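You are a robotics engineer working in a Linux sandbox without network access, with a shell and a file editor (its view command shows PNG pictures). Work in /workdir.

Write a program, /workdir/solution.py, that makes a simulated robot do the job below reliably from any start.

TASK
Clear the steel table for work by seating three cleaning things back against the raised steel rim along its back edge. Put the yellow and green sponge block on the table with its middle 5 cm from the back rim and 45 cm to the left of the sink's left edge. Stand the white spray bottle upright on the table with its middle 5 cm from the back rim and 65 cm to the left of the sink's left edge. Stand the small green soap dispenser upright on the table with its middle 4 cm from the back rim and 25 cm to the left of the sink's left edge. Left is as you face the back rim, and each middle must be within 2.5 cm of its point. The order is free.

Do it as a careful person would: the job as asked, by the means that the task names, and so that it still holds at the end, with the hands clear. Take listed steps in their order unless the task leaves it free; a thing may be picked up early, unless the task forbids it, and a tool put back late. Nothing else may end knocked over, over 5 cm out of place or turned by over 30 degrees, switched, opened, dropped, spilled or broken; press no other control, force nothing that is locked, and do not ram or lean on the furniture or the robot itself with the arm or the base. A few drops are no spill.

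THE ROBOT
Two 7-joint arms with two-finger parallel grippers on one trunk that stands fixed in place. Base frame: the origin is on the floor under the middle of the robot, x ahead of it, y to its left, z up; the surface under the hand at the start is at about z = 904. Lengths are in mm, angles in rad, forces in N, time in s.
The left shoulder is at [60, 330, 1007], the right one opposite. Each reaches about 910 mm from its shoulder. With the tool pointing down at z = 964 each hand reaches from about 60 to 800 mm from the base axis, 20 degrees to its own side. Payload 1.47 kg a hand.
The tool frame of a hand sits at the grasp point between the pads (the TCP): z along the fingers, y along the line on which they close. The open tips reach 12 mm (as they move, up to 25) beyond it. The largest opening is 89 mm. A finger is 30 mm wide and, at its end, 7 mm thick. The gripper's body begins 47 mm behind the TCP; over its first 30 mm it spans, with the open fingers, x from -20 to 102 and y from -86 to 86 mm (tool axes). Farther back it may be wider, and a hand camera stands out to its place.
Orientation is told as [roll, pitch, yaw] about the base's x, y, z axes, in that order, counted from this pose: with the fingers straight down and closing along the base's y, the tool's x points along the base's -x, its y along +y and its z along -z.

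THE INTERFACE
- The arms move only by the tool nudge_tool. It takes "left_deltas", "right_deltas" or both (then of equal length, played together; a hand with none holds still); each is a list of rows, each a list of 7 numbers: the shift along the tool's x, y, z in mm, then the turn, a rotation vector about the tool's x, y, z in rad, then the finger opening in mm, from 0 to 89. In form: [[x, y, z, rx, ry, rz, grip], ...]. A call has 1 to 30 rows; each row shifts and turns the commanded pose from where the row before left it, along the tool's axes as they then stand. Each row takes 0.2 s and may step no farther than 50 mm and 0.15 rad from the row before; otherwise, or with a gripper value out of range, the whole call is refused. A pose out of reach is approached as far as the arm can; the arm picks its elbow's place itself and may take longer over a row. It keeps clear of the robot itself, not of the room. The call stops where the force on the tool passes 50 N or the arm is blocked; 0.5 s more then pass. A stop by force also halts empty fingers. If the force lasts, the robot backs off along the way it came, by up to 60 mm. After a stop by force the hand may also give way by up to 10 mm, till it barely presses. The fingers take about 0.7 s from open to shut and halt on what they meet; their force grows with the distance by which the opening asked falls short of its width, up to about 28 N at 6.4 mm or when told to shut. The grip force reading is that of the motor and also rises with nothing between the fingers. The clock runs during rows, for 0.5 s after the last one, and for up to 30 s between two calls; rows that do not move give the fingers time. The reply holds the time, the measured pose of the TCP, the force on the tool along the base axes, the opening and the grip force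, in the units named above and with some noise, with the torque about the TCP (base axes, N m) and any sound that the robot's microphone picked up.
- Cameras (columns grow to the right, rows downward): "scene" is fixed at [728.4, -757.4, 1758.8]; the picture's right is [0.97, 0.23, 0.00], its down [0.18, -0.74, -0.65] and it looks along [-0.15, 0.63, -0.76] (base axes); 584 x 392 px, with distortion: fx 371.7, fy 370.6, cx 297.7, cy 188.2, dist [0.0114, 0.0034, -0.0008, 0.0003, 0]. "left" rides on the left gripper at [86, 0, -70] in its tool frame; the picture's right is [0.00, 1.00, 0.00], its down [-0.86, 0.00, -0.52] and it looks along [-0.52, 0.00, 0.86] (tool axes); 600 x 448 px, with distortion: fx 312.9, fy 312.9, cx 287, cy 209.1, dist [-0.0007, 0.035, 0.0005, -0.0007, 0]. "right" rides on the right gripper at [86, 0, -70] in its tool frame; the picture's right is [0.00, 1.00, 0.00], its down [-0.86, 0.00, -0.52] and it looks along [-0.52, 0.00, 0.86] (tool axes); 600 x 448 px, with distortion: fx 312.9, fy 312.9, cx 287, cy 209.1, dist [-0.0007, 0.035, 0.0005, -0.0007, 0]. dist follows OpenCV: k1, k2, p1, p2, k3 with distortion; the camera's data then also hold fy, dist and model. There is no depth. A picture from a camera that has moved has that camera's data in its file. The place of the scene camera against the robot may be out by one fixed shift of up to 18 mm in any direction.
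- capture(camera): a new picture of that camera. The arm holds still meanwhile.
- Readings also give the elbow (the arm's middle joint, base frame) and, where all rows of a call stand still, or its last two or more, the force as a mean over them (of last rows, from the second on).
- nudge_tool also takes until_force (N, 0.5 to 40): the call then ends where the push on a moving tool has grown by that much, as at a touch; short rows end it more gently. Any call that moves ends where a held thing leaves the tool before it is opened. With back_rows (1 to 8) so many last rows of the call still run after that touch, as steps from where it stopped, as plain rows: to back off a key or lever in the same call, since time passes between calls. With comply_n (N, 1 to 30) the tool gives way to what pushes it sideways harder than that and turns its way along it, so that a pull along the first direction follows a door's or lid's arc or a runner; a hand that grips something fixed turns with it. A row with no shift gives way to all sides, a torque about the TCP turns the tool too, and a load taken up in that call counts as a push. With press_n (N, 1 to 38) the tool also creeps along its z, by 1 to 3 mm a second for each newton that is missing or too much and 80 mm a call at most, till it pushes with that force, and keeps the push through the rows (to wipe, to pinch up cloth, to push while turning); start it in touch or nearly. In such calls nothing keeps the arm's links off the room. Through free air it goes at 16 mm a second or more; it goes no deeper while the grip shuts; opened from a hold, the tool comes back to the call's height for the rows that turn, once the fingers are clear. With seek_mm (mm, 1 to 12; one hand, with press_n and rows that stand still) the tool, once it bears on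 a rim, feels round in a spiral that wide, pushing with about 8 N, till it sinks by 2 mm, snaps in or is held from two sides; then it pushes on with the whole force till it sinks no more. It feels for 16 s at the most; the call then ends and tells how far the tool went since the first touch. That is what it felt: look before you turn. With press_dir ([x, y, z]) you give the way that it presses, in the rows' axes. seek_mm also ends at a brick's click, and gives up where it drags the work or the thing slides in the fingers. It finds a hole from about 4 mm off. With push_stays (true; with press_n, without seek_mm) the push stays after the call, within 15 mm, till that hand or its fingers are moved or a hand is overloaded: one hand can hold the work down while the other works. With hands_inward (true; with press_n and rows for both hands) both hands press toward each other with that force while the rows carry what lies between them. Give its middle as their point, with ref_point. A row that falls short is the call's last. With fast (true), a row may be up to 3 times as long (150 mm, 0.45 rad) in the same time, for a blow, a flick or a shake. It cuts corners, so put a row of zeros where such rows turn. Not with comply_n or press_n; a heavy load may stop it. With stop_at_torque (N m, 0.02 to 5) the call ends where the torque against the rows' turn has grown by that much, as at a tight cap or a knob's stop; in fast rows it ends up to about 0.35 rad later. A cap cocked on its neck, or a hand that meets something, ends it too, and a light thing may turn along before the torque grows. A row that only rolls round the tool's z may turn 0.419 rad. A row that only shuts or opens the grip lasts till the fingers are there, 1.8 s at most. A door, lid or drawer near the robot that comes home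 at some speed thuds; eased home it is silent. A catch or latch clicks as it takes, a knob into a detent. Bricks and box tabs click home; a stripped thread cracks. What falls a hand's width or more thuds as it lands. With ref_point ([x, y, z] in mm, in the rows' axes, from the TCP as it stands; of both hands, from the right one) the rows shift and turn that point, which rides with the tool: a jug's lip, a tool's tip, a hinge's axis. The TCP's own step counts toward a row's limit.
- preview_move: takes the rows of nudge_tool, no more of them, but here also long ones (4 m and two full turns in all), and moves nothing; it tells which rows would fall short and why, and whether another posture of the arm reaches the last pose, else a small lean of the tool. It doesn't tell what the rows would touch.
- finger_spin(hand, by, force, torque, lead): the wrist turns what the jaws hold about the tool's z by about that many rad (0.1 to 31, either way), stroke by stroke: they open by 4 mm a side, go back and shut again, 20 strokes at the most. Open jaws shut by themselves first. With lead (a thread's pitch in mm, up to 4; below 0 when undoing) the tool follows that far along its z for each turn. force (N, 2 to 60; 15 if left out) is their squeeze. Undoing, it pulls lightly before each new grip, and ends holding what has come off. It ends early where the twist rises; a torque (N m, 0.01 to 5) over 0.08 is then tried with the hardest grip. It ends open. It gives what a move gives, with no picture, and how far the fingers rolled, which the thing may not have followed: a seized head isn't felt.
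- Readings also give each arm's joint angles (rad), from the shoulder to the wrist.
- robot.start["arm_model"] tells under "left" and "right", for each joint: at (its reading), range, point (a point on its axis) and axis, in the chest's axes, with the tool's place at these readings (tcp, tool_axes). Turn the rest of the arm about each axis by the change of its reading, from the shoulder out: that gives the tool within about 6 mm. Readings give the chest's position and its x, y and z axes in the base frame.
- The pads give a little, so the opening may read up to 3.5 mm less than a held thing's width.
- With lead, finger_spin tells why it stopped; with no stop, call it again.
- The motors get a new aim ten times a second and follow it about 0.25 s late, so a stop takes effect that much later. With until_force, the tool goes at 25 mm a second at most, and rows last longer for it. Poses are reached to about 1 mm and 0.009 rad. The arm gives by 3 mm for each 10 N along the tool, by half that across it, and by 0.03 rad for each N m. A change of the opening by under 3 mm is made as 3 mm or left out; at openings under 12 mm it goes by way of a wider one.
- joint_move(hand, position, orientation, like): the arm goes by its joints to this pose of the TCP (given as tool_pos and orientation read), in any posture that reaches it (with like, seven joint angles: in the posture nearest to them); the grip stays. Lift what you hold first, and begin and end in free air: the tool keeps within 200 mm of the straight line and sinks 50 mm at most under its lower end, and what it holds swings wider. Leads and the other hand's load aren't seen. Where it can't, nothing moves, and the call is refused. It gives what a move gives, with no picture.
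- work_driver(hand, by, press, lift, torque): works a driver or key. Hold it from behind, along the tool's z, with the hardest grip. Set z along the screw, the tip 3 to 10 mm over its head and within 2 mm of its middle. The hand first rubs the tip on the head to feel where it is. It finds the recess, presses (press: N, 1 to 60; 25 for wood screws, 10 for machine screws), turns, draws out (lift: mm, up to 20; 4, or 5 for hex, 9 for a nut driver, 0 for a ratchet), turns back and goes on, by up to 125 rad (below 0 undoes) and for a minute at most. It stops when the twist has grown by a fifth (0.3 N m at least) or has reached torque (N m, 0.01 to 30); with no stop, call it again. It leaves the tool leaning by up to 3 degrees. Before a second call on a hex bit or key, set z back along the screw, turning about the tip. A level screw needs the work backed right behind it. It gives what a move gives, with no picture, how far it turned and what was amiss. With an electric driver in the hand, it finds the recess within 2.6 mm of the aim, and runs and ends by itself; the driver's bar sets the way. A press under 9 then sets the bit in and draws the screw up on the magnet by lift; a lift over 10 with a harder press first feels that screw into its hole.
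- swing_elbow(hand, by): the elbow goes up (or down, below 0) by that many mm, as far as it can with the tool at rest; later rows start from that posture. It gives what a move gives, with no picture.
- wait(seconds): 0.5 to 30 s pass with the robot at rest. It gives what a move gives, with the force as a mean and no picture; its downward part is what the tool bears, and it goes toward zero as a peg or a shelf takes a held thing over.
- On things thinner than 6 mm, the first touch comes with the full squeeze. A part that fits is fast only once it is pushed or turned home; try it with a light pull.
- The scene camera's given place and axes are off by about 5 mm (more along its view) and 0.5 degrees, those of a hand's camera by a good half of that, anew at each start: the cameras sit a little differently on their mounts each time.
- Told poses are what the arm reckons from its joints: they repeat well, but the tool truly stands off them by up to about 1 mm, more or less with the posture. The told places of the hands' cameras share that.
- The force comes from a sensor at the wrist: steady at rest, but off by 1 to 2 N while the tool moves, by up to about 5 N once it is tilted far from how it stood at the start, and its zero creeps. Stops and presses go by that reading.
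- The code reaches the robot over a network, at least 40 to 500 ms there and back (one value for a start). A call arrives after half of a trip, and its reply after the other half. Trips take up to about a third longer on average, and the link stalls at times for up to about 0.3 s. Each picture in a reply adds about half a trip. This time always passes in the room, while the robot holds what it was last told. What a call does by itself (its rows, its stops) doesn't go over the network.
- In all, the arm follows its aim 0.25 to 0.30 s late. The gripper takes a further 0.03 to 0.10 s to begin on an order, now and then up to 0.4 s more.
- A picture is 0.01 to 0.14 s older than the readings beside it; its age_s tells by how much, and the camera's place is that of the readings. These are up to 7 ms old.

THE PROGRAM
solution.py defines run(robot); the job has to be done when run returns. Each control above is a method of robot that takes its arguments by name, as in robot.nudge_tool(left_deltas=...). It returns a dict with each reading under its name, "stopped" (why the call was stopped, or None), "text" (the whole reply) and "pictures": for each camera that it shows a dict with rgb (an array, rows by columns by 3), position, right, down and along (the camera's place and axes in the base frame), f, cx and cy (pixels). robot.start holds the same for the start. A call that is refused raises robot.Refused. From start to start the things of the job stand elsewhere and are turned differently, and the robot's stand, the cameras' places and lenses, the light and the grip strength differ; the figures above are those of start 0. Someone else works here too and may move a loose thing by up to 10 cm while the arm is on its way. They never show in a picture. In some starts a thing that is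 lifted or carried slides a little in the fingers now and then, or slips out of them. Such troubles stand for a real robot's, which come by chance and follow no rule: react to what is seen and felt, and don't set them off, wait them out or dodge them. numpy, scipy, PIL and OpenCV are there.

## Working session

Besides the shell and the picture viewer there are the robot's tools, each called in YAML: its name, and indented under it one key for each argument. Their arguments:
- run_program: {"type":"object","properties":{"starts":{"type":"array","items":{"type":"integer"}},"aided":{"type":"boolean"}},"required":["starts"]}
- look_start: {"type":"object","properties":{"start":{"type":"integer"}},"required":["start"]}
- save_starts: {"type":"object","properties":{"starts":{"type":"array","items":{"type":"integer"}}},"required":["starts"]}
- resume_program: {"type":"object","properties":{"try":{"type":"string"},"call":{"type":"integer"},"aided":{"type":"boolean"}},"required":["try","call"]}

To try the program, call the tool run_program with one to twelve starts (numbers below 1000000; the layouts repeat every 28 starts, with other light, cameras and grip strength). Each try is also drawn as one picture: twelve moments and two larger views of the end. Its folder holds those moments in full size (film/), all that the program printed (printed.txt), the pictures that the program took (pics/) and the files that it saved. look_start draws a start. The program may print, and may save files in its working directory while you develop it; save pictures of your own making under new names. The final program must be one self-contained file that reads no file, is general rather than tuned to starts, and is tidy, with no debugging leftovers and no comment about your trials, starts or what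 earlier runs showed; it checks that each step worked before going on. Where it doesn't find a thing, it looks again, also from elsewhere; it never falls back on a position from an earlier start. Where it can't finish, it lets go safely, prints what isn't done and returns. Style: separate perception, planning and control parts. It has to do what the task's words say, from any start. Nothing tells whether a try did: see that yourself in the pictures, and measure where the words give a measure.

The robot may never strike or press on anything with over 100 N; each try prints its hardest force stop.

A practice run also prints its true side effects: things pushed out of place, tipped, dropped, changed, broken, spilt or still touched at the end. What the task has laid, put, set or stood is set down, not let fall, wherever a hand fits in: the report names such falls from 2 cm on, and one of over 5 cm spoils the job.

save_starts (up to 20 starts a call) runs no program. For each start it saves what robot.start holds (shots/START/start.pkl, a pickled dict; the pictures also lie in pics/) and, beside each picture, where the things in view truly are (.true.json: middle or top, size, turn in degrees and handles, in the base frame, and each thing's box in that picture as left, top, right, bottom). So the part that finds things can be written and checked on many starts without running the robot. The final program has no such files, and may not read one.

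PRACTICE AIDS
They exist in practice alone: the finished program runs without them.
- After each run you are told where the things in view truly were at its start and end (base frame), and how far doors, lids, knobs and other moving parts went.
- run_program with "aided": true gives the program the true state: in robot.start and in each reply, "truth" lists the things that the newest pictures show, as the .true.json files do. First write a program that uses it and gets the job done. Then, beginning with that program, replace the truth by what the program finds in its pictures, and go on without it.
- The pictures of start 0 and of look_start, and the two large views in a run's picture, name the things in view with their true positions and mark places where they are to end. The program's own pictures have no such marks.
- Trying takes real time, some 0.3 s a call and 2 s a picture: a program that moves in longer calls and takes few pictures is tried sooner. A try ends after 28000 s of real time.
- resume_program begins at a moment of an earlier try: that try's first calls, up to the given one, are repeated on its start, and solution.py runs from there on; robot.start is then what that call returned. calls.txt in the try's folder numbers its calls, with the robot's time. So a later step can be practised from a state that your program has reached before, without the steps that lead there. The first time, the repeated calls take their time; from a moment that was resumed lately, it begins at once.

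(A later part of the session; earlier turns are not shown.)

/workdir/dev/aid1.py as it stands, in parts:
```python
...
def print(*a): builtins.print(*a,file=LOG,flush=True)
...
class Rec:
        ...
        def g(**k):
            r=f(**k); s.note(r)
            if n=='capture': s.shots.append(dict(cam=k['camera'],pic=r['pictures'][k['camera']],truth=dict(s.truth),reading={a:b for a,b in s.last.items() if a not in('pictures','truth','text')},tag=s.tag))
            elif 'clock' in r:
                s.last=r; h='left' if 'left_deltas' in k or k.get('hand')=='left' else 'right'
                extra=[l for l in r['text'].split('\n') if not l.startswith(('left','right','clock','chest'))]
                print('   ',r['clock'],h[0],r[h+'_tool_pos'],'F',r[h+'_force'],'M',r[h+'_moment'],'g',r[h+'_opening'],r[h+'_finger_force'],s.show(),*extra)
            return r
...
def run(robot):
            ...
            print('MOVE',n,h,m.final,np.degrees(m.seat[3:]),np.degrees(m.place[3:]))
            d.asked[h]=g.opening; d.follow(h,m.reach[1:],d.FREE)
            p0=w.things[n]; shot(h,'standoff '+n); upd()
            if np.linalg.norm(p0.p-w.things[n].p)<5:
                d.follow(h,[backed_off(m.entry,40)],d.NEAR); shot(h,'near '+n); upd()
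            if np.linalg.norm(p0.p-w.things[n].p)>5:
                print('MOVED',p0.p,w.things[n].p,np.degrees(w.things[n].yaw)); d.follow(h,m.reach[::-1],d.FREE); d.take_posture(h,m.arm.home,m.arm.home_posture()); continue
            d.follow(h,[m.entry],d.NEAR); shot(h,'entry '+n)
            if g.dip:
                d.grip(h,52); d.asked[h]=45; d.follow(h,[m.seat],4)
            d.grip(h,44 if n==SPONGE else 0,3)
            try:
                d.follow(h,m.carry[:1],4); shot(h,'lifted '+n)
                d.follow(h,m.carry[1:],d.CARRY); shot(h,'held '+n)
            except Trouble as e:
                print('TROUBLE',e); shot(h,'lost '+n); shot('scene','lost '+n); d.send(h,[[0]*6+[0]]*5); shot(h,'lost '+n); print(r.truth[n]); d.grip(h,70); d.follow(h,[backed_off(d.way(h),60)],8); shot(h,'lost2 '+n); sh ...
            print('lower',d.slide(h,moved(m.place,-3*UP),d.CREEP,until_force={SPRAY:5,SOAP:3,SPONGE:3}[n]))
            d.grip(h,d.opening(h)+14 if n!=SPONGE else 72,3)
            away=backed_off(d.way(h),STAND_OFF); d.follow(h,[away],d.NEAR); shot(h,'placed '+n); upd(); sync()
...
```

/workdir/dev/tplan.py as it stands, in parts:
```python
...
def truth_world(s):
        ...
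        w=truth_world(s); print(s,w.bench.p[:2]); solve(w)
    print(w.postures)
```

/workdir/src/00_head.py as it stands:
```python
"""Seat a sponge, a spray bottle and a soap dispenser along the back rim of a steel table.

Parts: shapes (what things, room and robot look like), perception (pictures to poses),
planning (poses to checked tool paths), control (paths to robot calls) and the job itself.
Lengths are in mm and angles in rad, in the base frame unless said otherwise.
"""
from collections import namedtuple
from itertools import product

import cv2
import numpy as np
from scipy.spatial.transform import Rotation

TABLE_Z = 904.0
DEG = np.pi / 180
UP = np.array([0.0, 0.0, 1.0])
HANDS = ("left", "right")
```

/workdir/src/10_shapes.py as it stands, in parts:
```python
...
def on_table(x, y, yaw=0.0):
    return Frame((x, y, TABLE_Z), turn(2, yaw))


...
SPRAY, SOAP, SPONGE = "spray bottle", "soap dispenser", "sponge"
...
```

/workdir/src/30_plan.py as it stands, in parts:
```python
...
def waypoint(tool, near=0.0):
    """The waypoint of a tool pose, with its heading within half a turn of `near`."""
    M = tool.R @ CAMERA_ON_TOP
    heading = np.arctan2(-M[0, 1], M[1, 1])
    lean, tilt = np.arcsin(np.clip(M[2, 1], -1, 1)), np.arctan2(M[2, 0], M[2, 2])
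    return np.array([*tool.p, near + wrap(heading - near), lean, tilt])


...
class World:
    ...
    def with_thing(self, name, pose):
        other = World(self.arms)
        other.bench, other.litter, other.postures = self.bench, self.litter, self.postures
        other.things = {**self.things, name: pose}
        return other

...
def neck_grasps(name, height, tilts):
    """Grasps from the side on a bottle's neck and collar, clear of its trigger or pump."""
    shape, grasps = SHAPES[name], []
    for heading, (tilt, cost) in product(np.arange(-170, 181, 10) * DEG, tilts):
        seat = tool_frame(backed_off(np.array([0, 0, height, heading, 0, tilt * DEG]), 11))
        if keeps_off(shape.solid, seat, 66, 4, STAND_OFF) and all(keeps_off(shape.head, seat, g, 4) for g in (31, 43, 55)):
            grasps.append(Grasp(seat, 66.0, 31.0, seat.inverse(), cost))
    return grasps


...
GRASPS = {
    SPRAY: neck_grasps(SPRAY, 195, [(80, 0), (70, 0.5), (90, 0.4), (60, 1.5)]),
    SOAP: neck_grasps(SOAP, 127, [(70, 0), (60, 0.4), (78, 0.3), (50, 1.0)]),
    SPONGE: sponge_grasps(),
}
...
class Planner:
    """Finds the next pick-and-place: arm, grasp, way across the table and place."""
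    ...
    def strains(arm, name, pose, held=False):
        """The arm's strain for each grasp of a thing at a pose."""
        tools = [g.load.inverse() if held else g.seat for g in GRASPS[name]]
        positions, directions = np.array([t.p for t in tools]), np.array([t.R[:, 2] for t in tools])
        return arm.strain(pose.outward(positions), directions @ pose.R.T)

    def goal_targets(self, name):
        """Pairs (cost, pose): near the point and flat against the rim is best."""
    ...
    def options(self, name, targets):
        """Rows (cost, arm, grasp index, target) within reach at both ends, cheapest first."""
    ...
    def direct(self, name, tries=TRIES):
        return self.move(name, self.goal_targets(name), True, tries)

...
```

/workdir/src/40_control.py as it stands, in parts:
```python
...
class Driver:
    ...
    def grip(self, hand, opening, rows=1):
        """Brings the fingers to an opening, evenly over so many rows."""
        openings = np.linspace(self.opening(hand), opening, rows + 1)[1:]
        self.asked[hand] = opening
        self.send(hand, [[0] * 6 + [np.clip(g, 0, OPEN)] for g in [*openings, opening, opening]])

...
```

```bash
cd /workdir && export OMP_NUM_THREADS=1; sed -i 's/^    print({n:len(g).*$//; s/^    for n in (SPRAY,SOAP): print.*$//; s/^    print(w.postures)//' dev/tplan.py; (timeout 570 python3 dev/tplan.py 0 1 3 4 5 6 7 8 9 10 11 12 13 2 > v/p0.txt 2>&1 &  timeout 570 python3 dev/tplan.py 14 16 17 18 19 20 21 22 23 24 25 26 27 15 > v/p1.txt 2>&1; wait); cat v/p0.txt v/p1.txt | cut -c1-170 | sed 's/  */ /g'
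```

```text
0 [ 880. -490.]
 spray l final seat [ 498. 167. 1101.] [40. 0. 80.] place [ 820. 152. 1101.] [30.] yaw 80 via 4 3 lift 16 miss 0 cost 0.0 t 0.3
 soap d r final seat [ 457. -311. 1035.] [70. 0. 70.] place [ 830. -248. 1035.] [50.] yaw 70 via 3 3 lift 16 miss 4 cost 0.0 t 0.1
 sponge r final seat [ 615. -115. 934.] [90. 0. 48.] place [820. -40. 934.] [-0.] yaw 0 via 3 3 lift 16 miss 4 cost 0.0 t 0.1
1 [ 830. -440.]
 spray l final seat [ 202. 279. 1101.] [-90. 0. 80.] place [ 776. 217. 1101.] [-70.] yaw 110 via 4 3 lift 16 miss 1 cost 0.0 t 5.1
 soap d r final seat [ 240. -39. 1036.] [140. 0. 60.] place [ 783. -184. 1036.] [-40.] yaw -90 via 3 3 lift 16 miss 0 cost 0.4 t 1.0
 sponge r final seat [355. 85. 934.] [90. 0. 48.] place [772. 5. 934.] [60.] yaw 60 via 3 3 lift 16 miss 5 cost 0.0 t 0.1
3 [ 830. -340.]
 spray l final seat [ 444. 449. 1101.] [80. 0. 80.] place [ 774. 298. 1101.] [60.] yaw 70 via 4 4 lift 16 miss 0 cost 0.0 t 0.2
 soap d r final seat [ 524. 17. 1035.] [10. 0. 70.] place [ 780. -92. 1035.] [10.] yaw 90 via 3 3 lift 16 miss 0 cost 0.0 t 0.1
 sponge r final seat [258. 411. 933.] [90. 0. 56.] place [772. 104. 933.] [60.] yaw 60 via 3 3 lift 16 miss 5 cost 0.5 t 0.2
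4 [ 880. -490.]
 spray l final seat [ 713. 144. 1101.] [30. 0. 80.] place [ 821. 152. 1101.] [30.] yaw 90 via 3 3 lift 16 miss 0 cost 0.0 t 0.1
 soap d r final seat [ 619. -235. 1035.] [40. 0. 70.] place [ 832. -247. 1035.] [40.] yaw 90 via 3 3 lift 16 miss 0 cost 0.0 t 0.1
 sponge r final seat [542. -3. 934.] [90. 0. 48.] place [820. -40. 934.] [-0.] yaw 0 via 3 3 lift 16 miss 4 cost 0.0 t 0.1
5 [ 930. -490.]
 spray l final seat [ 605. -58. 1101.] [30. 0. 80.] place [ 869. 153. 1101.] [20.] yaw 80 via 3 3 lift 16 miss 0 cost 0.0 t 0.1
 soap d r final seat [ 309. -464. 1035.] [50. 0. 70.] place [ 882. -247. 1035.] [40.] yaw 80 via 3 4 lift 16 miss 1 cost 0.0 t 0.2
 sponge r final seat [ 553. -411. 932.] [-90. 0. 62.] place [869. -40. 932.] [-0.] yaw 180 via 3 3 lift 16 miss 4 cost 1.0 t 1.4
6 [ 830. -240.]
 spray l final seat [ 396. 428. 1101.] [90. 0. 80.] place [ 775. 397. 1101.] [70.] yaw 70 via 4 3 lift 16 miss 0 cost 0.0 t 0.2
 soap d r final seat [ 321. -15. 1035.] [ 0. 0. 70.] place [ 779. 8. 1035.] [10.] yaw 100 via 4 3 lift 16 miss 1 cost 0.0 t 3.7
 sponge l final seat [706. 153. 935.] [-90. 0. 38.] place [773. 214. 935.] [-60.] yaw 120 via 3 3 lift 16 miss 5 cost 0.0 t 0.4
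7 [ 830. -440.]
 spray l final seat [ 622. 220. 1101.] [30. 0. 80.] place [ 771. 202. 1101.] [30.] yaw 90 via 4 3 lift 16 miss 0 cost 0.0 t 0.1
 soap d r final seat [ 564. -289. 1035.] [60. 0. 70.] place [ 785. -199. 1035.] [60.] yaw 90 via 3 3 lift 16 miss 0 cost 0.0 t 0.1
 sponge l final seat [188. -59. 935.] [-90. 0. 25.] place [773. 10. 935.] [-0.] yaw 180 via 3 3 lift 16 miss 4 cost 0.0 t 0.1
8 [ 830. -540.]
 spray l final seat [ 644. 143. 1101.] [30. 0. 80.] place [ 771. 102. 1101.] [30.] yaw 90 via 3 3 lift 16 miss 0 cost 0.0 t 0.1
 soap d r final seat [ 642. -434. 1035.] [10. 0. 70.] place [ 780. -292. 1035.] [10.] yaw 90 via 3 3 lift 16 miss 0 cost 0.0 t 0.1
 sponge r final seat [360. 88. 934.] [90. 0. 48.] place [772. -95. 934.] [60.] yaw 60 via 3 3 lift 16 miss 5 cost 0.0 t 0.1
9 [ 830. -440.]
 spray r final seat [ 243. 165. 1101.] [60. 0. 80.] place [ 771. 200. 1101.] [40.] yaw 70 via 3 3 lift 16 miss 0 cost 0.0 t 5.4
 soap d r final seat [ 460. -261. 1035.] [80. 0. 70.] place [ 786. -200. 1035.] [70.] yaw 80 via 3 3 lift 16 miss 1 cost 0.0 t 0.1
 sponge l final seat [ 216. -150. 935.] [-90. 0. 38.] place [771. 10. 935.] [-0.] yaw 180 via 3 3 lift 16 miss 4 cost 0.0 t 0.1
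10 [ 930. -540.]
 spray l final seat [ 396. 155. 1101.] [40. 0. 80.] place [ 866. 106. 1101.] [10.] yaw 60 via 4 3 lift 16 miss 2 cost 0.0 t 0.1
 soap d r final seat [ 825. -358. 1035.] [10. 0. 70.] place [ 880. -292. 1035.] [10.] yaw 90 via 3 3 lift 16 miss 0 cost 0.0 t 1.2
 sponge r final seat [478. -87. 933.] [90. 0. 56.] place [869. -90. 933.] [0.] yaw 0 via 3 3 lift 16 miss 4 cost 0.5 t 0.1
11 [ 830. -540.]
 spray r final seat [ 454. 196. 1101.] [40. 0. 80.] place [ 770. 102. 1101.] [30.] yaw 80 via 3 4 lift 16 miss 0 cost 0.0 t 0.5
 soap d r final seat [ 520. -190. 1033.] [-50. 0. 78.] place [ 783. -282. 1033.] [-50.] yaw 90 via 4 3 lift 16 miss 0 cost 0.3 t 0.1
 sponge r final seat [ 391. -176. 935.] [90. 0. 38.] place [773. -94. 935.] [60.] yaw 60 via 3 3 lift 16 miss 5 cost 0.0 t 0.1
12 [ 880. -490.]
 spray l final seat [ 396. 343. 1101.] [70. 0. 80.] place [ 814. 152. 1101.] [30.] yaw 50 via 4 3 lift 16 miss 5 cost 0.0 t 0.1
 soap d r final seat [ 404. -166. 1033.] [-50. 0. 78.] place [ 831. -233. 1033.] [-40.] yaw 100 via 4 3 lift 16 miss 1 cost 0.3 t 0.2
 sponge r final seat [312. -2. 934.] [100. 0. 48.] place [820. -40. 934.] [-0.] yaw 0 via 3 3 lift 16 miss 4 cost 0.8 t 0.1
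13 [ 880. -390.]
 spray l final seat [ 527. 367. 1101.] [60. 0. 80.] place [ 821. 250. 1101.] [40.] yaw 70 via 4 3 lift 16 miss 0 cost 0.0 t 0.1
 soap d r final seat [ 527. -307. 1035.] [60. 0. 70.] place [ 833. -148. 1035.] [50.] yaw 80 via 3 3 lift 16 miss 1 cost 0.0 t 0.1
 sponge l final seat [442. -39. 934.] [-90. 0. 48.] place [820. 60. 934.] [-0.] yaw 180 via 3 3 lift 16 miss 4 cost 0.0 t 0.1
2 [ 930. -340.]
 spray l final seat [ 631. 232. 1101.] [30. 0. 80.] place [ 871. 302. 1101.] [30.] yaw 90 via 4 3 lift 16 miss 0 cost 0.0 t 0.1
 FAIL ['soap dispenser', 'sponge'] 121.1 [array([497., 32.]), array([ 783., -123.])]
14 [ 830. -240.]
 spray l final seat [ 311. 611. 1103.] [140. 0. 70.] place [ 771. 418. 1103.] [-30.] yaw -80 via 3 4 lift 16 miss 0 cost 0.5 t 3.3
 soap d l final seat [ 319. -72. 1033.] [-20. 0. 78.] place [ 780. 14. 1033.] [-20.] yaw 90 via 3 3 lift 16 miss 0 cost 0.3 t 2.8
 sponge l final seat [304. 75. 935.] [-90. 0. 25.] place [773. 210. 935.] [-0.] yaw 180 via 3 3 lift 16 miss 4 cost 0.0 t 0.1
16 [ 830. -540.]
 spray l final seat [ 505. 152. 1101.] [40. 0. 80.] place [ 772. 100. 1101.] [40.] yaw 90 via 4 3 lift 16 miss 0 cost 0.0 t 0.4
 soap d r final seat [ 418. -106. 1033.] [-50. 0. 78.] place [ 783. -282. 1033.] [-50.] yaw 90 via 4 3 lift 16 miss 0 cost 0.3 t 0.1
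 sponge r final seat [497. 21. 934.] [90. 0. 48.] place [772. -95. 934.] [60.] yaw 60 via 3 3 lift 16 miss 5 cost 0.0 t 0.1
17 [ 830. -490.]
 spray l final seat [ 550. 85. 1101.] [30. 0. 80.] place [ 771. 152. 1101.] [30.] yaw 90 via 4 3 lift 16 miss 0 cost 0.0 t 0.1
 soap d r final seat [ 413. -456. 1035.] [60. 0. 70.] place [ 785. -249. 1035.] [60.] yaw 90 via 3 3 lift 16 miss 0 cost 0.0 t 0.1
 sponge r final seat [559. -82. 934.] [90. 0. 48.] place [772. -45. 934.] [60.] yaw 60 via 3 3 lift 16 miss 5 cost 0.0 t 0.1
18 [ 880. -540.]
 spray l final seat [ 388. 63. 1103.] [40. 0. 70.] place [ 819. 104. 1103.] [20.] yaw 70 via 4 3 lift 16 miss 0 cost 0.5 t 1.0
 soap d r final seat [ 584. -305. 1035.] [40. 0. 70.] place [ 832. -297. 1035.] [40.] yaw 90 via 3 3 lift 16 miss 0 cost 0.0 t 0.1
 sponge r final seat [ 442. -182. 934.] [90. 0. 48.] place [820. -90. 934.] [-0.] yaw 0 via 3 3 lift 16 miss 4 cost 0.0 t 0.1
19 [ 830. -140.]
 spray l final seat [ 285. 559. 1101.] [110. 0. 80.] place [ 769. 498. 1101.] [70.] yaw 50 via 3 3 lift 16 miss 5 cost 0.0 t 4.9
 soap d l final seat [ 346. 75. 1036.] [30. 0. 60.] place [ 782. 105. 1036.] [30.] yaw 90 via 4 3 lift 16 miss 0 cost 0.4 t 0.8
 sponge l final seat [220. 160. 935.] [90. 0. 25.] place [773. 310. 935.] [-0.] yaw 0 via 3 4 lift 16 miss 4 cost 0.0 t 0.6
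20 [ 830. -340.]
 spray l final seat [ 459. 161. 1101.] [50. 0. 80.] place [ 773. 299. 1101.] [50.] yaw 90 via 4 3 lift 16 miss 0 cost 0.0 t 0.1
 soap d l final seat [ 315. -59. 1033.] [-20. 0. 78.] place [ 780. -86. 1033.] [-20.] yaw 90 via 3 4 lift 16 miss 0 cost 0.3 t 2.3
 sponge r final seat [227. 136. 934.] [90. 0. 48.] place [772. 105. 934.] [60.] yaw 60 via 3 3 lift 16 miss 5 cost 0.0 t 0.1
21 [ 830. -540.]
 spray l final seat [ 568. 359. 1101.] [40. 0. 80.] place [ 772. 100. 1101.] [40.] yaw 90 via 4 3 lift 16 miss 0 cost 0.0 t 0.1
 soap d r final seat [ 372. -88. 1036.] [120. 0. 60.] place [ 783. -283. 1036.] [-50.] yaw -80 via 3 4 lift 16 miss 1 cost 0.4 t 2.0
 sponge r final seat [601. -60. 934.] [90. 0. 48.] place [772. -95. 934.] [60.] yaw 60 via 3 3 lift 16 miss 5 cost 0.0 t 0.1
22 [ 930. -540.]
 spray l final seat [ 484. 68. 1101.] [30. 0. 80.] place [ 868. 105. 1101.] [10.] yaw 70 via 4 3 lift 16 miss 0 cost 0.0 t 0.2
 soap d r final seat [ 515. -208. 1033.] [-50. 0. 78.] place [ 877. -285. 1033.] [-30.] yaw 110 via 4 3 lift 16 miss 4 cost 0.3 t 0.1
 sponge r final seat [ 428. -178. 934.] [90. 0. 48.] place [870. -90. 934.] [0.] yaw 0 via 3 3 lift 16 miss 4 cost 0.0 t 0.5
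23 [ 830. -540.]
 spray r final seat [ 491. 339. 1101.] [40. 0. 80.] place [ 770. 102. 1101.] [30.] yaw 80 via 3 3 lift 16 miss 0 cost 0.0 t 1.1
 soap d r final seat [ 286. -173. 1033.] [-60. 0. 78.] place [ 785. -281. 1033.] [-60.] yaw 90 via 4 3 lift 16 miss 0 cost 0.3 t 0.4
 sponge r final seat [316. 130. 934.] [90. 0. 48.] place [772. -95. 934.] [60.] yaw 60 via 3 3 lift 16 miss 5 cost 0.0 t 0.1
24 [ 830. -540.]
 spray l final seat [ 609. -45. 1101.] [30. 0. 80.] place [ 771. 102. 1101.] [30.] yaw 90 via 3 3 lift 16 miss 0 cost 0.0 t 0.1
 soap d r final seat [ 693. -259. 1035.] [-0. 0. 70.] place [ 780. -290. 1035.] [0.] yaw 90 via 3 3 lift 16 miss 0 cost 0.0 t 0.1
 sponge r final seat [ 442. -302. 934.] [90. 0. 48.] place [772. -95. 934.] [60.] yaw 60 via 3 3 lift 16 miss 5 cost 0.0 t 0.1
25 [ 880. -390.]
 spray l final seat [ 668. 102. 1101.] [30. 0. 80.] place [ 821. 252. 1101.] [30.] yaw 90 via 3 3 lift 16 miss 0 cost 0.0 t 0.1
 soap d r final seat [ 311. -73. 1033.] [-10. 0. 78.] place [ 829. -138. 1033.] [-10.] yaw 90 via 2 4 lift 16 miss 0 cost 0.3 t 0.7
 sponge l final seat [598. -63. 934.] [-90. 0. 48.] place [820. 60. 934.] [-0.] yaw 180 via 3 3 lift 16 miss 4 cost 0.0 t 0.3
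26 [ 830. -490.]
 spray r final seat [ 453. -71. 1103.] [110. 0. 70.] place [ 761. 151. 1103.] [50.] yaw 30 via 3 4 lift 16 miss 10 cost 0.5 t 9.7
 soap d r final seat [ 418. -201. 1033.] [-50. 0. 78.] place [ 783. -232. 1033.] [-50.] yaw 90 via 4 3 lift 16 miss 0 cost 0.3 t 0.2
 sponge r final seat [558. 31. 934.] [90. 0. 48.] place [772. -45. 934.] [60.] yaw 60 via 3 3 lift 16 miss 5 cost 0.0 t 0.1
27 [ 830. -540.]
 spray r final seat [ 537. 214. 1101.] [30. 0. 80.] place [ 771. 102. 1101.] [30.] yaw 90 via 3 3 lift 16 miss 0 cost 0.0 t 0.1
 soap d r final seat [ 309. -410. 1035.] [60. 0. 70.] place [ 785. -299. 1035.] [60.] yaw 90 via 3 3 lift 16 miss 0 cost 0.0 t 0.1
 sponge r final seat [311. 176. 934.] [90. 0. 48.] place [772. -95. 934.] [60.] yaw 60 via 3 3 lift 16 miss 5 cost 0.0 t 0.1
15 [ 930. -490.]
 spray l final seat [ 434. 8. 1101.] [-90. 0. 80.] place [ 866. 166. 1101.] [-50.] yaw 130 via 3 3 lift 16 miss 9 cost 0.0 t 1.9
 soap d r final seat [ 457. -450. 1035.] [50. 0. 70.] place [ 882. -247. 1035.] [40.] yaw 80 via 3 3 lift 16 miss 1 cost 0.0 t 0.1
 sponge r final seat [ 752. -175. 933.] [80. 0. 56.] place [853. -40. 933.] [-0.] yaw 0 via 3 3 lift 16 miss 4 cost 2.0 t 0.1
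```

```bash
cd /workdir && export OMP_NUM_THREADS=1; cat > dev/d3.py <<'E'
exec(open('dev/diag.py').read().split("w=truth_world(int")[0])
w=truth_world(2); w=w.with_thing(SPRAY,on_table(880,307,np.pi/2))
p=Planner(w); n=SPONGE
o=p.options(n,p.goal_targets(n)); print(len(o)); print(p.direct(n,30) is not None)
for h,a in w.arms.items():
    st=p.strains(a,n,w.things[n])
    print(h,[(np.degrees(waypoint(w.things[n]*g.seat)[3:]).round().tolist(),round(float(s),1)) for g,s in zip(GRASPS[n],st) if np.isfinite(s)])
E
timeout 300 python3 dev/d3.py
```

```text
98
     carry spong l [-72.   0.  62.] [853. 110.] -0.0 hit soap  r54
     carry spong l [-72.   0.  56.] [853. 110.] -0.0 hit soap  r54
     carry spong l [-72.   0.  62.] [869. 110.] -0.0 hit soap  r54
     carry spong l [-72.   0.  56.] [869. 110.] -0.0 hit soap  r54
     carry spong l [-72.   0.  56.] [850. 114.] -10.0 hit soap  r54
     carry spong l [-72.   0.  62.] [850. 114.] -10.0 hit soap  r54
     carry spong l [-72.   0.  62.] [866. 111.] -10.0 hit soap  r54
     carry spong l [-72.   0.  56.] [866. 111.] -10.0 hit soap  r54
     carry spong l [-80.  10.  56.] [853. 110.] -0.0 reach
     carry spong l [-80.  10.  62.] [853. 110.] -0.0 reach
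     carry spong l [-80.  10.  56.] [850. 114.] -10.0 reach
     carry spong l [-80.  10.  62.] [850. 114.] -10.0 reach
     carry spong l [-72.  10.  56.] [853. 110.] -0.0 hit soap  r54
     carry spong l [-72.  10.  62.] [853. 110.] -0.0 hit soap  r54
     carry spong l [-72.  10.  56.] [850. 114.] -10.0 hit soap  r54
     carry spong l [-72.  10.  48.] [854. 110.] -0.0 hit soap  r54
     carry spong l [-72.  10.  62.] [850. 114.] -10.0 hit soap  r54
     carry spong l [-72.  10.  48.] [851. 114.] -10.0 hit soap  r54
     carry spong l [-72. -10.  62.] [853. 110.] -0.0 reach
     carry spong l [-72. -10.  62.] [850. 114.] -10.0 reach
False
left [([-72.0, 10.0, 48.0], 1.8), ([-72.0, 0.0, 56.0], 2.6), ([-80.0, 10.0, 56.0], 2.3), ([-72.0, 0.0, 56.0], 2.0), ([-72.0, 10.0, 56.0], 1.3), ([-72.0, 0.0, 62.0], 2.1), ([-80.0, 10.0, 62.0], 2.0), ([-72.0, 0.0, 62.0], 1.6), ([-72.0, -10.0, 62.0], 2.3), ([-72.0, 10.0, 62.0], 1.0)]
right [([80.0, -10.0, 10.0], 2.2), ([72.0, -10.0, 10.0], 1.9), ([72.0, 0.0, 25.0], 2.4), ([80.0, -10.0, 25.0], 1.0), ([72.0, 0.0, 25.0], 2.0), ([72.0, -10.0, 25.0], 0.6), ([80.0, 0.0, 38.0], 2.1), ([72.0, 0.0, 38.0], 1.1), ([80.0, 0.0, 38.0], 1.9), ([80.0, -10.0, 38.0], 0.6), ([72.0, 0.0, 38.0], 0.9), ([72.0, -10.0, 38.0], 0.1), ([72.0, 10.0, 38.0], 2.4), ([80.0, 0.0, 48.0], 1.5), ([72.0, 0.0, 48.0], 0.5), ([80.0, 0.0, 48.0], 1.3), ([80.0, -10.0, 48.0], 0.4), ([72.0, 0.0, 48.0], 0.4), ([72.0, -10.0, 48.0], 0.0), ([72.0, 10.0, 48.0], 1.3), ([80.0, 0.0, 56.0], 1.2), ([72.0, 0.0, 56.0], 0.3), ([80.0, 0.0, 56.0], 1.0), ([80.0, -10.0, 56.0], 0.3), ([80.0, 10.0, 56.0], 2.2), ([72.0, 0.0, 56.0], 0.2), ([72.0, -10.0, 56.0], 0.0), ([72.0, 10.0, 56.0], 0.8), ([80.0, 0.0, 62.0], 1.0), ([72.0, 0.0, 62.0], 0.2), ([80.0, 0.0, 62.0], 0.9), ([80.0, -10.0, 62.0], 0.3), ([80.0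, 10.0, 62.0], 1.8), ([72.0, 0.0, 62.0], 0.1), ([72.0, -10.0, 62.0], 0.0), ([72.0, 10.0, 62.0], 0.5)]
```

```bash
cd /workdir && python3 - <<'E'
import re
s=open('dev/aid1.py').read()
a=s.index("            if g.dip:"); b=s.index("            d.grip(h,44 if")
s=s[:a]+s[b:]
open('dev/aid1.py','w').write(s)
s=open('src/30_plan.py').read()
s=s.replace("for heading, (tilt, cost) in product(np.arange(-170, 181, 10) * DEG, tilts):","for heading, (tilt, cost) in product(np.arange(-120, 121, 10) * DEG, tilts):")
open('src/30_plan.py','w').write(s)
E
cat src/00_head.py src/10_shapes.py src/30_plan.py src/40_control.py dev/aid1.py > solution.py
```

```text
(no output)
```

run_program:
  starts: [3,4,5,6,7,8,10,11,12,13]
  aided: true

```text
start 3: the program ran to its end; ended at 154 s after 80 calls; force stops 0; side effects: none; picture: runs/012_start3/film.png
truly, at the start (base frame, mm): sponge middle [258.0, 418.0, 920.0]; steel table top top [490.0, 130.0, 904.0], turned -90.0 degrees; spray bottle middle [446.0, 463.0, 1039.0], turned -90.0 degrees; soap dispenser middle [534.0, 19.0, 972.0], turned -90.0 degrees; soap dispenser pump middle [534.0, 29.0, 1062.0], slid to -0.0 (shut 0.0, open 13.0); spray bottle trigger middle [446.0, 500.0, 1129.0], turned to -0.0 degrees (shut 0.0, open 20.0)
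truly, at the end (base frame, mm): sponge middle [775.0, 109.0, 920.0]; steel table top top [490.0, 130.0, 904.0], turned -90.0 degrees; spray bottle middle [780.0, 312.0, 1039.0], turned -110.0 degrees; soap dispenser middle [789.0, -91.0, 972.0], turned -90.0 degrees; tap spout middle [632.0, -564.0, 1200.0], turned to 0.0 degrees (shut 0.0, open 140.0)
truly, parts that move: soap dispenser pump slides from 0 (shut) to 13 (open) mm: -0 at the start, -0 to -0 on the way, -0 at the end; spray bottle trigger turns from 0 (shut) to 20 (open) degrees: -0 at the start, -0 to -0 on the way, -0 at the end; tap spout turns from 0 (shut) to 140 (open) degrees: 0 at the start, 0 to 0 on the way, 0 at the end; silver roller arm slides from 0 (shut) to 3 (open) mm: -0 at the start, -0 to -0 on the way, -0 at the end; silver drive wheel turns from 0 (shut) to 360 (open) degrees: 0 at the start, 0 to 0 on the way, 0 at the end; can opener head slides from 0 (shut) to 100 (open) mm: -0 at the start, -0 to -0 on the way, -0 at the end; can opener crank turns from 0 (shut) to 360 (open) degrees: 0 at the start, 0 to 0 on the way, 0 at the end

start 4: the program ran to its end; ended at 148 s after 78 calls; force stops 0; side effects: none; picture: runs/012_start4/film.png
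truly, at the start (base frame, mm): sponge middle [542.0, 3.0, 920.0]; steel table top top [540.0, -20.0, 904.0], turned -90.0 degrees; spray bottle middle [722.0, 152.0, 1039.0], turned -90.0 degrees; soap dispenser middle [627.0, -228.0, 972.0], turned -90.0 degrees; soap dispenser pump middle [627.0, -218.0, 1062.0], slid to -0.0 (shut 0.0, open 13.0); red jar lid middle [621.0, 300.0, 907.0], turned -90.0 degrees
truly, at the end (base frame, mm): sponge middle [827.0, -40.0, 920.0]; steel table top top [540.0, -20.0, 904.0], turned -90.0 degrees; spray bottle middle [831.0, 160.0, 1039.0], turned -90.0 degrees; soap dispenser middle [840.0, -241.0, 972.0], turned -90.0 degrees
truly, parts that move: soap dispenser pump slides from 0 (shut) to 13 (open) mm: -0 at the start, -0 to -0 on the way, -0 at the end; spray bottle trigger turns from 0 (shut) to 20 (open) degrees: -0 at the start, -0 to -0 on the way, -0 at the end; tap spout turns from 0 (shut) to 140 (open) degrees: 0 at the start, 0 to 0 on the way, 0 at the end; tap lever turns from 0 (shut) to 42 (open) degrees: 0 at the start, 0 to 0 on the way, 0 at the end

start 5: the program crashed; ended at 49 s after 28 calls; force stops 0; side effects: spray is still touched; spray trigger is still touched; picture: runs/012_start5/film.png
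truly, at the start (base frame, mm): sponge middle [553.0, -418.0, 920.0]; steel table top top [590.0, -20.0, 904.0], turned -90.0 degrees; spray bottle middle [614.0, -50.0, 1039.0], turned -90.0 degrees; soap dispenser middle [316.0, -456.0, 972.0], turned -90.0 degrees; soap dispenser pump middle [316.0, -446.0, 1062.0], slid to -0.0 (shut 0.0, open 13.0); red jar lid middle [498.0, 133.0, 907.0], turned -90.0 degrees
truly, at the end (base frame, mm): sponge middle [553.0, -418.0, 920.0]; steel table top top [590.0, -20.0, 904.0], turned -90.0 degrees; spray bottle middle [791.0, 119.0, 1053.0], turned -91.0 degrees; soap dispenser middle [316.0, -456.0, 972.0], turned -90.0 degrees; spray bottle trigger middle [800.0, 169.0, 1136.0], turned to -0.0 degrees (shut 0.0, open 20.0); sink plug middle [811.0, 387.0, 918.0], turned -90.0 degrees; red jar lid middle [498.0, 133.0, 907.0], turned -90.0 degrees; soap dispenser pump middle [316.0, -446.0, 1062.0], slid to -0.0 (shut 0.0, open 13.0)
truly, parts that move: soap dispenser pump slides from 0 (shut) to 13 (open) mm: -0 at the start, -0 to -0 on the way, -0 at the end; spray bottle trigger turns from 0 (shut) to 20 (open) degrees: -0 at the start, -0 to -0 on the way, -0 at the end
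Traceback (most recent call last):
  File "solution.py", line 825, in run
    ways,_=w.route(m.arm,d.posture(h),away,m.arm.home,d.opening(h)); d.follow(h,ways[1:],d.FREE); d.grip(h,OPEN); d.take_posture(h,m.arm.home,m.arm.home_posture())
    ^^^^^^
TypeError: cannot unpack non-iterable NoneType object

start 6: the program ran to its end; ended at 156 s after 80 calls; force stops 0; side effects: none; picture: runs/012_start6/film.png
truly, at the start (base frame, mm): sponge middle [706.0, 148.0, 920.0]; steel table top top [490.0, 230.0, 904.0], turned -90.0 degrees; spray bottle middle [396.0, 442.0, 1039.0], turned -90.0 degrees; soap dispenser middle [331.0, -15.0, 972.0], turned -90.0 degrees; soap dispenser pump middle [331.0, -5.0, 1062.0], slid to -0.0 (shut 0.0, open 13.0); spray bottle trigger middle [396.0, 479.0, 1129.0], turned to -0.0 degrees (shut 0.0, open 20.0)
truly, at the end (base frame, mm): sponge middle [775.0, 210.0, 920.0]; steel table top top [490.0, 230.0, 904.0], turned -90.0 degrees; spray bottle middle [780.0, 410.0, 1039.0], turned -110.0 degrees; soap dispenser middle [789.0, 10.0, 972.0], turned -80.0 degrees; tap spout middle [632.0, -464.0, 1200.0], turned to 0.0 degrees (shut 0.0, open 140.0)
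truly, parts that move: soap dispenser pump slides from 0 (shut) to 13 (open) mm: -0 at the start, -0 to -0 on the way, -0 at the end; spray bottle trigger turns from 0 (shut) to 20 (open) degrees: -0 at the start, -0 to -0 on the way, -0 at the end; tap spout turns from 0 (shut) to 140 (open) degrees: 0 at the start, 0 to 0 on the way, 0 at the end; tap lever turns from 0 (shut) to 42 (open) degrees: 0 at the start, 0 to 0 on the way, 0 at the end; tap temperature knob turns from 0 (shut) to 90 (open) degrees: -0 at the start, -0 to -0 on the way, -0 at the end

start 7: the program ran to its end; ended at 173 s after 79 calls; force stops 0; side effects: none; picture: runs/012_start7/film.png
truly, at the start (base frame, mm): sponge middle [188.0, -62.0, 920.0]; steel table top top [490.0, 30.0, 904.0], turned -90.0 degrees; spray bottle middle [631.0, 228.0, 1039.0], turned -90.0 degrees; soap dispenser middle [569.0, -280.0, 972.0], turned -90.0 degrees; spray bottle trigger middle [631.0, 265.0, 1129.0], turned to -0.0 degrees (shut 0.0, open 20.0); red jar lid middle [398.0, 264.0, 907.0], turned -90.0 degrees; soap dispenser pump middle [569.0, -270.0, 1062.0], slid to -0.0 (shut 0.0, open 13.0)
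truly, at the end (base frame, mm): sponge middle [776.0, 11.0, 920.0]; steel table top top [490.0, 30.0, 904.0], turned -90.0 degrees; spray bottle middle [783.0, 211.0, 1039.0], turned -90.0 degrees; soap dispenser middle [790.0, -191.0, 972.0], turned -93.0 degrees
truly, parts that move: spray bottle trigger turns from 0 (shut) to 20 (open) degrees: -0 at the start, -0 to -0 on the way, -0 at the end; soap dispenser pump slides from 0 (shut) to 13 (open) mm: -0 at the start, -0 to -0 on the way, -0 at the end; tap spout turns from 0 (shut) to 140 (open) degrees: 0 at the start, 0 to 0 on the way, 0 at the end; tap lever turns from 0 (shut) to 42 (open) degrees: 0 at the start, 0 to 0 on the way, 0 at the end; tap temperature knob turns from 0 (shut) to 90 (open) degrees: -0 at the start, -0 to -0 on the way, -0 at the end

start 8: the program crashed; ended at 47 s after 28 calls; force stops 0; side effects: spray is still touched; spray trigger is still touched; picture: runs/012_start8/film.png
truly, at the start (base frame, mm): sponge middle [360.0, 94.0, 920.0]; steel table top top [490.0, -70.0, 904.0], turned -90.0 degrees; spray bottle middle [653.0, 151.0, 1039.0], turned -90.0 degrees; soap dispenser middle [652.0, -432.0, 972.0], turned -90.0 degrees; spray bottle trigger middle [653.0, 188.0, 1129.0], turned to -0.0 degrees (shut 0.0, open 20.0); red jar lid middle [470.0, 250.0, 907.0], turned -90.0 degrees; soap dispenser pump middle [652.0, -422.0, 1062.0], slid to -0.0 (shut 0.0, open 13.0)
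truly, at the end (base frame, mm): sponge middle [360.0, 94.0, 920.0]; steel table top top [490.0, -70.0, 904.0], turned -90.0 degrees; spray bottle middle [703.0, 49.0, 1051.0], turned -85.0 degrees; soap dispenser middle [652.0, -432.0, 972.0], turned -90.0 degrees; spray bottle trigger middle [706.0, 99.0, 1135.0], turned to -0.0 degrees (shut 0.0, open 20.0); sink plug middle [711.0, 337.0, 918.0], turned -90.0 degrees; red jar lid middle [470.0, 250.0, 907.0], turned -90.0 degrees; soap dispenser pump middle [652.0, -422.0, 1062.0], slid to -0.0 (shut 0.0, open 13.0)
truly, parts that move: spray bottle trigger turns from 0 (shut) to 20 (open) degrees: -0 at the start, -0 to -0 on the way, -0 at the end; soap dispenser pump slides from 0 (shut) to 13 (open) mm: -0 at the start, -0 to -0 on the way, -0 at the end
Traceback (most recent call last):
  File "solution.py", line 825, in run
    ways,_=w.route(m.arm,d.posture(h),away,m.arm.home,d.opening(h)); d.follow(h,ways[1:],d.FREE); d.grip(h,OPEN); d.take_posture(h,m.arm.home,m.arm.home_posture())
    ^^^^^^
TypeError: cannot unpack non-iterable NoneType object

start 10: the program crashed; ended at 54 s after 30 calls; force stops 0; side effects: spray is still touched; spray trigger is still touched; picture: runs/012_start10/film.png
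truly, at the start (base frame, mm): sponge middle [478.0, -80.0, 920.0]; steel table top top [590.0, -70.0, 904.0], turned -90.0 degrees; spray bottle middle [404.0, 165.0, 1039.0], turned -90.0 degrees; soap dispenser middle [835.0, -356.0, 972.0], turned -90.0 degrees; spray bottle trigger middle [404.0, 202.0, 1129.0], turned to -0.0 degrees (shut 0.0, open 20.0)
truly, at the end (base frame, mm): sponge middle [478.0, -80.0, 920.0]; steel table top top [590.0, -70.0, 904.0], turned -90.0 degrees; spray bottle middle [782.0, 78.0, 1052.0], turned -115.0 degrees; soap dispenser middle [835.0, -356.0, 972.0], turned -90.0 degrees; spray bottle trigger middle [806.0, 127.0, 1133.0], turned to -0.0 degrees (shut 0.0, open 20.0); sink plug middle [811.0, 337.0, 918.0], turned -90.0 degrees; red jar lid middle [597.0, 250.0, 907.0], turned -90.0 degrees; soap dispenser pump middle [835.0, -346.0, 1062.0], slid to -0.0 (shut 0.0, open 13.0)
truly, parts that move: spray bottle trigger turns from 0 (shut) to 20 (open) degrees: -0 at the start, -0 to -0 on the way, -0 at the end; can opener head slides from 0 (shut) to 100 (open) mm: -0 at the start, -0 to -0 on the way, -0 at the end; soap dispenser pump slides from 0 (shut) to 13 (open) mm: -0 at the start, -0 to -0 on the way, -0 at the end
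Traceback (most recent call last):
  File "solution.py", line 825, in run
    ways,_=w.route(m.arm,d.posture(h),away,m.arm.home,d.opening(h)); d.follow(h,ways[1:],d.FREE); d.grip(h,OPEN); d.take_posture(h,m.arm.home,m.arm.home_posture())
    ^^^^^^
TypeError: cannot unpack non-iterable NoneType object

start 11: the program ran to its end; ended at 158 s after 77 calls; force stops 0; side effects: none; picture: runs/012_start11/film.png
truly, at the start (base frame, mm): sponge middle [391.0, -171.0, 920.0]; steel table top top [490.0, -70.0, 904.0], turned -90.0 degrees; spray bottle middle [462.0, 206.0, 1039.0], turned -90.0 degrees; soap dispenser middle [527.0, -198.0, 972.0], turned -90.0 degrees; soap dispenser pump middle [527.0, -188.0, 1062.0], slid to -0.0 (shut 0.0, open 13.0)
truly, at the end (base frame, mm): sponge middle [775.0, -90.0, 920.0]; steel table top top [490.0, -70.0, 904.0], turned -90.0 degrees; spray bottle middle [782.0, 108.0, 1039.0], turned -100.0 degrees; soap dispenser middle [791.0, -291.0, 972.0], turned -90.0 degrees
truly, parts that move: soap dispenser pump slides from 0 (shut) to 13 (open) mm: -0 at the start, -0 to -0 on the way, -0 at the end; spray bottle trigger turns from 0 (shut) to 20 (open) degrees: -0 at the start, -0 to -0 on the way, -0 at the end; tap spout turns from 0 (shut) to 140 (open) degrees: 0 at the start, 0 to 0 on the way, 0 at the end

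start 12: the program ran to its end; ended at 157 s after 81 calls; force stops 0; side effects: none; picture: runs/012_start12/film.png
truly, at the start (base frame, mm): sponge middle [311.0, 4.0, 920.0]; steel table top top [540.0, -20.0, 904.0], turned -90.0 degrees; spray bottle middle [400.0, 356.0, 1039.0], turned -90.0 degrees; soap dispenser middle [411.0, -174.0, 972.0], turned -90.0 degrees; soap dispenser pump middle [411.0, -164.0, 1062.0], slid to -0.0 (shut 0.0, open 13.0); red jar lid middle [319.0, 300.0, 907.0], turned -90.0 degrees
truly, at the end (base frame, mm): sponge middle [827.0, -42.0, 920.0]; steel table top top [540.0, -20.0, 904.0], turned -90.0 degrees; spray bottle middle [825.0, 159.0, 1039.0], turned -130.0 degrees; soap dispenser middle [834.0, -238.0, 972.0], turned -123.0 degrees
truly, parts that move: soap dispenser pump slides from 0 (shut) to 13 (open) mm: -0 at the start, -0 to -0 on the way, -0 at the end; can opener head slides from 0 (shut) to 100 (open) mm: -0 at the start, -0 to -0 on the way, -0 at the end; can opener crank turns from 0 (shut) to 360 (open) degrees: 0 at the start, 0 to 0 on the way, 0 at the end; spray bottle trigger turns from 0 (shut) to 20 (open) degrees: -0 at the start, -0 to -0 on the way, -0 at the end; silver drive wheel turns from 0 (shut) to 360 (open) degrees: 0 at the start, 0 to 0 on the way, 0 at the end; silver roller arm slides from 0 (shut) to 3 (open) mm: -0 at the start, -0 to -0 on the way, -0 at the end; tap spout turns from 0 (shut) to 140 (open) degrees: 0 at the start, 0 to 0 on the way, 0 at the end

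start 13: the program ran to its end; ended at 182 s after 78 calls; force stops 0; side effects: none; picture: runs/012_start13/film.png
truly, at the start (base frame, mm): sponge middle [442.0, -45.0, 920.0]; steel table top top [540.0, 80.0, 904.0], turned -90.0 degrees; spray bottle middle [532.0, 379.0, 1039.0], turned -90.0 degrees; soap dispenser middle [532.0, -298.0, 972.0], turned -90.0 degrees; soap dispenser pump middle [532.0, -288.0, 1062.0], slid to -0.0 (shut 0.0, open 13.0); spray bottle trigger middle [532.0, 416.0, 1129.0], turned to -0.0 degrees (shut 0.0, open 20.0); red jar lid middle [448.0, 327.0, 907.0], turned -90.0 degrees
truly, at the end (base frame, mm): sponge middle [828.0, 61.0, 920.0]; steel table top top [540.0, 80.0, 904.0], turned -90.0 degrees; spray bottle middle [831.0, 261.0, 1039.0], turned -110.0 degrees; soap dispenser middle [822.0, -144.0, 972.0], turned -107.0 degrees
truly, parts that move: soap dispenser pump slides from 0 (shut) to 13 (open) mm: -0 at the start, -0 to -0 on the way, -0 at the end; spray bottle trigger turns from 0 (shut) to 20 (open) degrees: -0 at the start, -0 to -0 on the way, -0 at the end; tap spout turns from 0 (shut) to 140 (open) degrees: 0 at the start, 0 to 0 on the way, 0 at the end; tap lever turns from 0 (shut) to 42 (open) degrees: 0 at the start, 0 to 0 on the way, 0 at the end; tap temperature knob turns from 0 (shut) to 90 (open) degrees: -0 at the start, -0 to -0 on the way, -0 at the end
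```

```bash
cd /workdir && for s in 5 8 10; do echo == $s; tail -n 10 runs/012_start$s/log.txt | cut -c1-195 | sed 's/  */ /g'; done; grep -l "MOVED\|TROUBLE" runs/012*/log.txt; echo; grep -A13 "^MOVE soap" runs/012_start13/log.txt | tail -n 9 | cut -c1-150| sed 's/  */ /g';  grep -A13 "^MOVE soap" runs/012_start7/log.txt | tail -n 9 | cut -c1-150| sed 's/  */ /g'
```

```text
== 5
 29.7 l [604.2, -58.1, 1101.0] F [2.7, 1.7, -1.2] M [-0.07, 0.02, -0.04] g 65.9 0.0 ([614.0, -50.0, 1039.0], -90.0, 0)
 31.8 l [604.0, -58.3, 1101.1] F [2.9, 1.7, -0.8] M [-0.14, 0.07, 0.06] g 32.3 27.8 ([614.0, -50.0, 1039.0], -90.0, 0)
 33.6 l [604.8, -59.1, 1116.2] F [2.7, 1.5, -8.9] M [-0.12, 0.1, -0.02] g 32.3 27.6 ([615.0, -50.0, 1054.0], -90.0, 1)
 39.5 l [823.8, 154.4, 1117.8] F [2.7, 2.0, -8.8] M [-0.07, -0.05, -0.16] g 32.8 28.1 ([818.0, 154.0, 1042.0], -92.0, 10)
 41.4 l [869.0, 152.9, 1117.7] F [1.8, 2.2, -6.0] M [0.06, 0.13, -0.13] g 32.3 27.4 ([864.0, 153.0, 1042.0], -93.0, 10)
 43.2 l [868.5, 152.8, 1117.7] F [2.4, 2.0, -2.7] M [0.05, -0.02, -0.17] g 32.3 28.1 ([864.0, 153.0, 1042.0], -93.0, 10) stopped in row 6 (left hand): the force on the tool changed by as much 
lower stopped in row 6 (left hand): the force on the tool changed by as much as was asked; the commanded pose now lies on the row's line, as far along as the tool got
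 45.6 l [868.5, 152.3, 1117.7] F [2.6, 1.0, -1.7] M [-0.06, 0.03, -0.14] g 46.3 0.0 ([863.0, 154.0, 1042.0], -91.0, 10)
 48.8 l [791.4, 124.5, 1130.5] F [3.1, 1.6, -9.3] M [0.02, -0.03, -0.1] g 46.1 0.1 ([791.0, 119.0, 1053.0], -92.0, 10)
PLACED spray bottle miss 98.0 planned [879.5 157. 904. ] 80.0 is [790.9 116. 904. ] 89.0
== 8
 29.9 l [644.3, 142.0, 1101.4] F [-0.1, -0.8, -0.7] M [0.06, -0.09, 0.09] g 66.1 0.0 ([653.0, 151.0, 1039.0], -90.0, 0)
 32.0 l [643.9, 142.5, 1101.5] F [-0.1, 1.0, -0.5] M [0.13, -0.07, 0.15] g 32.4 28.2 ([653.0, 151.0, 1039.0], -90.0, 0)
 34.0 l [644.1, 142.2, 1116.4] F [0.3, -1.0, -8.5] M [0.06, -0.01, 0.16] g 32.8 28.2 ([652.0, 147.0, 1041.0], -88.0, 3)
 36.8 l [725.3, 102.2, 1116.8] F [0.2, -1.0, -8.7] M [0.05, -0.04, 0.14] g 32.8 27.9 ([733.0, 107.0, 1041.0], -88.0, 2)
 38.6 l [771.3, 101.2, 1116.6] F [-0.1, -0.6, -8.2] M [0.01, 0.0, 0.05] g 32.8 27.5 ([779.0, 106.0, 1041.0], -88.0, 2)
 40.7 l [770.9, 101.4, 1115.4] F [0.0, -1.1, -4.0] M [0.07, -0.01, 0.08] g 32.4 28.2 ([779.0, 106.0, 1040.0], -88.0, 2) stopped in row 7 (left hand): the force on the tool changed by as much a
lower stopped in row 7 (left hand): the force on the tool changed by as much as was asked; the commanded pose now lies on the row's line, as far along as the tool got
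 43.5 l [771.5, 101.5, 1114.1] F [0.0, -0.2, -6.2] M [0.21, -0.05, 0.08] g 46.1 0.1 ([780.0, 103.0, 1040.0], -86.0, 2)
 46.8 l [699.3, 60.1, 1128.9] F [-0.4, -0.8, -8.2] M [0.19, -0.03, 0.09] g 46.1 0.0 ([703.0, 49.0, 1051.0], -85.0, 9)
PLACED spray bottle miss 98.2 planned [780. 107. 904.] 90.0 is [703.3 46. 904. ] 95.0
== 10
 33.9 l [395.8, 155.3, 1101.1] F [-0.6, 0.8, -0.1] M [-0.04, -0.04, -0.01] g 32.3 26.5 ([405.0, 165.0, 1039.0], -90.0, 0)
 35.8 l [396.5, 154.4, 1116.5] F [-0.1, 0.2, -8.2] M [-0.05, 0.03, -0.03] g 32.3 27.1 ([404.0, 163.0, 1042.0], -91.0, 1)
 40.1 l [613.5, 129.6, 1117.2] F [-2.6, 0.2, 1.2] M [0.29, 0.34, 0.06] g 32.3 26.7 ([612.0, 131.0, 1042.0], -103.0, 7)
 44.1 l [822.3, 106.4, 1117.6] F [-0.3, -0.1, -7.9] M [0.03, -0.16, 0.04] g 32.3 26.8 ([814.0, 106.0, 1043.0], -119.0, 13)
 46.0 l [865.8, 106.0, 1117.1] F [-0.7, 0.0, -5.7] M [0.03, -0.08, 0.02] g 32.3 26.5 ([857.0, 106.0, 1043.0], -119.0, 13)
 47.9 l [865.6, 105.5, 1117.1] F [-0.5, -0.4, -1.8] M [0.09, -0.08, 0.04] g 32.3 25.9 ([857.0, 106.0, 1043.0], -119.0, 13) stopped in row 6 (left hand): the force on the tool changed by as muc
lower stopped in row 6 (left hand): the force on the tool changed by as much as was asked; the commanded pose now lies on the row's line, as far along as the tool got
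 50.7 l [865.2, 105.7, 1116.7] F [-0.6, -1.1, 0.2] M [0.04, -0.06, 0.05] g 45.9 0.0 ([854.0, 106.0, 1043.0], -115.0, 12)
 53.9 l [783.7, 91.8, 1130.9] F [-0.4, -0.3, -8.0] M [0.17, -0.1, 0.05] g 45.5 0.1 ([782.0, 78.0, 1053.0], -115.0, 12)
PLACED spray bottle miss 103.1 planned [876.5 107.4 904. ] 59.99999999999999 is [780.7 75.3 904. ] 65.0

 92.5 r [526.9, -307.3, 1034.8] F [-0.5, -2.0, 1.7] M [-0.1, 0.08, 0.12] g 30.4 27.8 ([532.0, -298.0, 973.0], -90.0, 0)
 94.7 r [527.0, -307.5, 1050.6] F [0.2, -1.8, -1.3] M [-0.08, 0.11, 0.16] g 30.4 27.7 ([531.0, -298.0, 988.0], -90.0, 1)
 101.5 r [787.1, -147.1, 1051.2] F [-1.1, -1.9, 2.4] M [-0.07, 0.24, 0.17] g 30.0 28.0 ([783.0, -145.0, 974.0], -104.0, 5)
 103.7 r [832.0, -148.1, 1051.1] F [-2.4, -1.2, 4.2] M [-0.07, 0.36, 0.11] g 30.0 27.8 ([828.0, -145.0, 974.0], -104.0, 6)
 106.3 r [832.5, -148.4, 1051.1] F [-0.6, -0.9, 2.7] M [-0.04, 0.12, 0.1] g 30.0 27.6 ([828.0, -146.0, 974.0], -104.0, 6) stopped in row 6 (right h
lower stopped in row 6 (right hand): the force on the tool changed by as much as was asked; the commanded pose now lies on the row's line, as far alon
 108.8 r [833.1, -148.9, 1050.8] F [0.0, -1.4, 1.4] M [-0.08, 0.14, 0.18] g 44.5 0.4 ([825.0, -145.0, 973.0], -107.0, 2)
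 112.4 r [781.7, -209.4, 1079.2] F [-0.2, -1.5, 1.8] M [-0.09, 0.15, 0.14] g 44.1 0.1 ([822.0, -144.0, 972.0], -107.0, 0)
PLACED soap dispenser miss 18.4 planned [ 839.4 -140. 904. ] 80.0 is [ 822. -144. 904.] 73.0
 86.2 r [563.3, -288.7, 1035.0] F [0.2, 0.1, 0.3] M [-0.02, 0.0, 0.01] g 30.4 28.0 ([569.0, -280.0, 973.0], -90.0, 0)
 88.4 r [563.7, -289.1, 1050.4] F [0.2, 0.5, -2.5] M [-0.06, 0.0, 0.01] g 30.4 27.7 ([569.0, -280.0, 988.0], -90.0, 0)
 93.7 r [741.0, -198.5, 1051.1] F [0.1, 0.4, -2.5] M [-0.06, 0.0, 0.01] g 30.4 27.9 ([746.0, -190.0, 983.0], -93.0, 0)
 95.8 r [783.8, -198.3, 1050.9] F [0.3, 0.5, -2.5] M [-0.07, 0.0, 0.03] g 30.4 28.0 ([789.0, -189.0, 983.0], -93.0, 0)
 100.0 r [784.9, -199.5, 1040.6] F [0.3, 0.4, 0.6] M [-0.05, -0.01, 0.02] g 30.4 27.5 ([790.0, -191.0, 972.0], -93.0, 0) stopped in row 13 (right h
lower stopped in row 13 (right hand): the force on the tool changed by as much as was asked; the commanded pose now lies on the row's line, as far alo
 102.4 r [784.8, -199.1, 1041.0] F [0.1, 0.4, 0.3] M [-0.04, -0.01, 0.02] g 44.0 0.0 ([790.0, -191.0, 972.0], -93.0, 0)
 106.0 r [745.0, -267.6, 1070.6] F [0.0, 0.5, 0.3] M [-0.05, -0.01, 0.0] g 44.0 0.0 ([790.0, -191.0, 972.0], -93.0, 0)
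PLACED soap dispenser miss 1.0 planned [ 790. -190. 904.] 90.0 is [ 790. -191. 904.] 87.0
```

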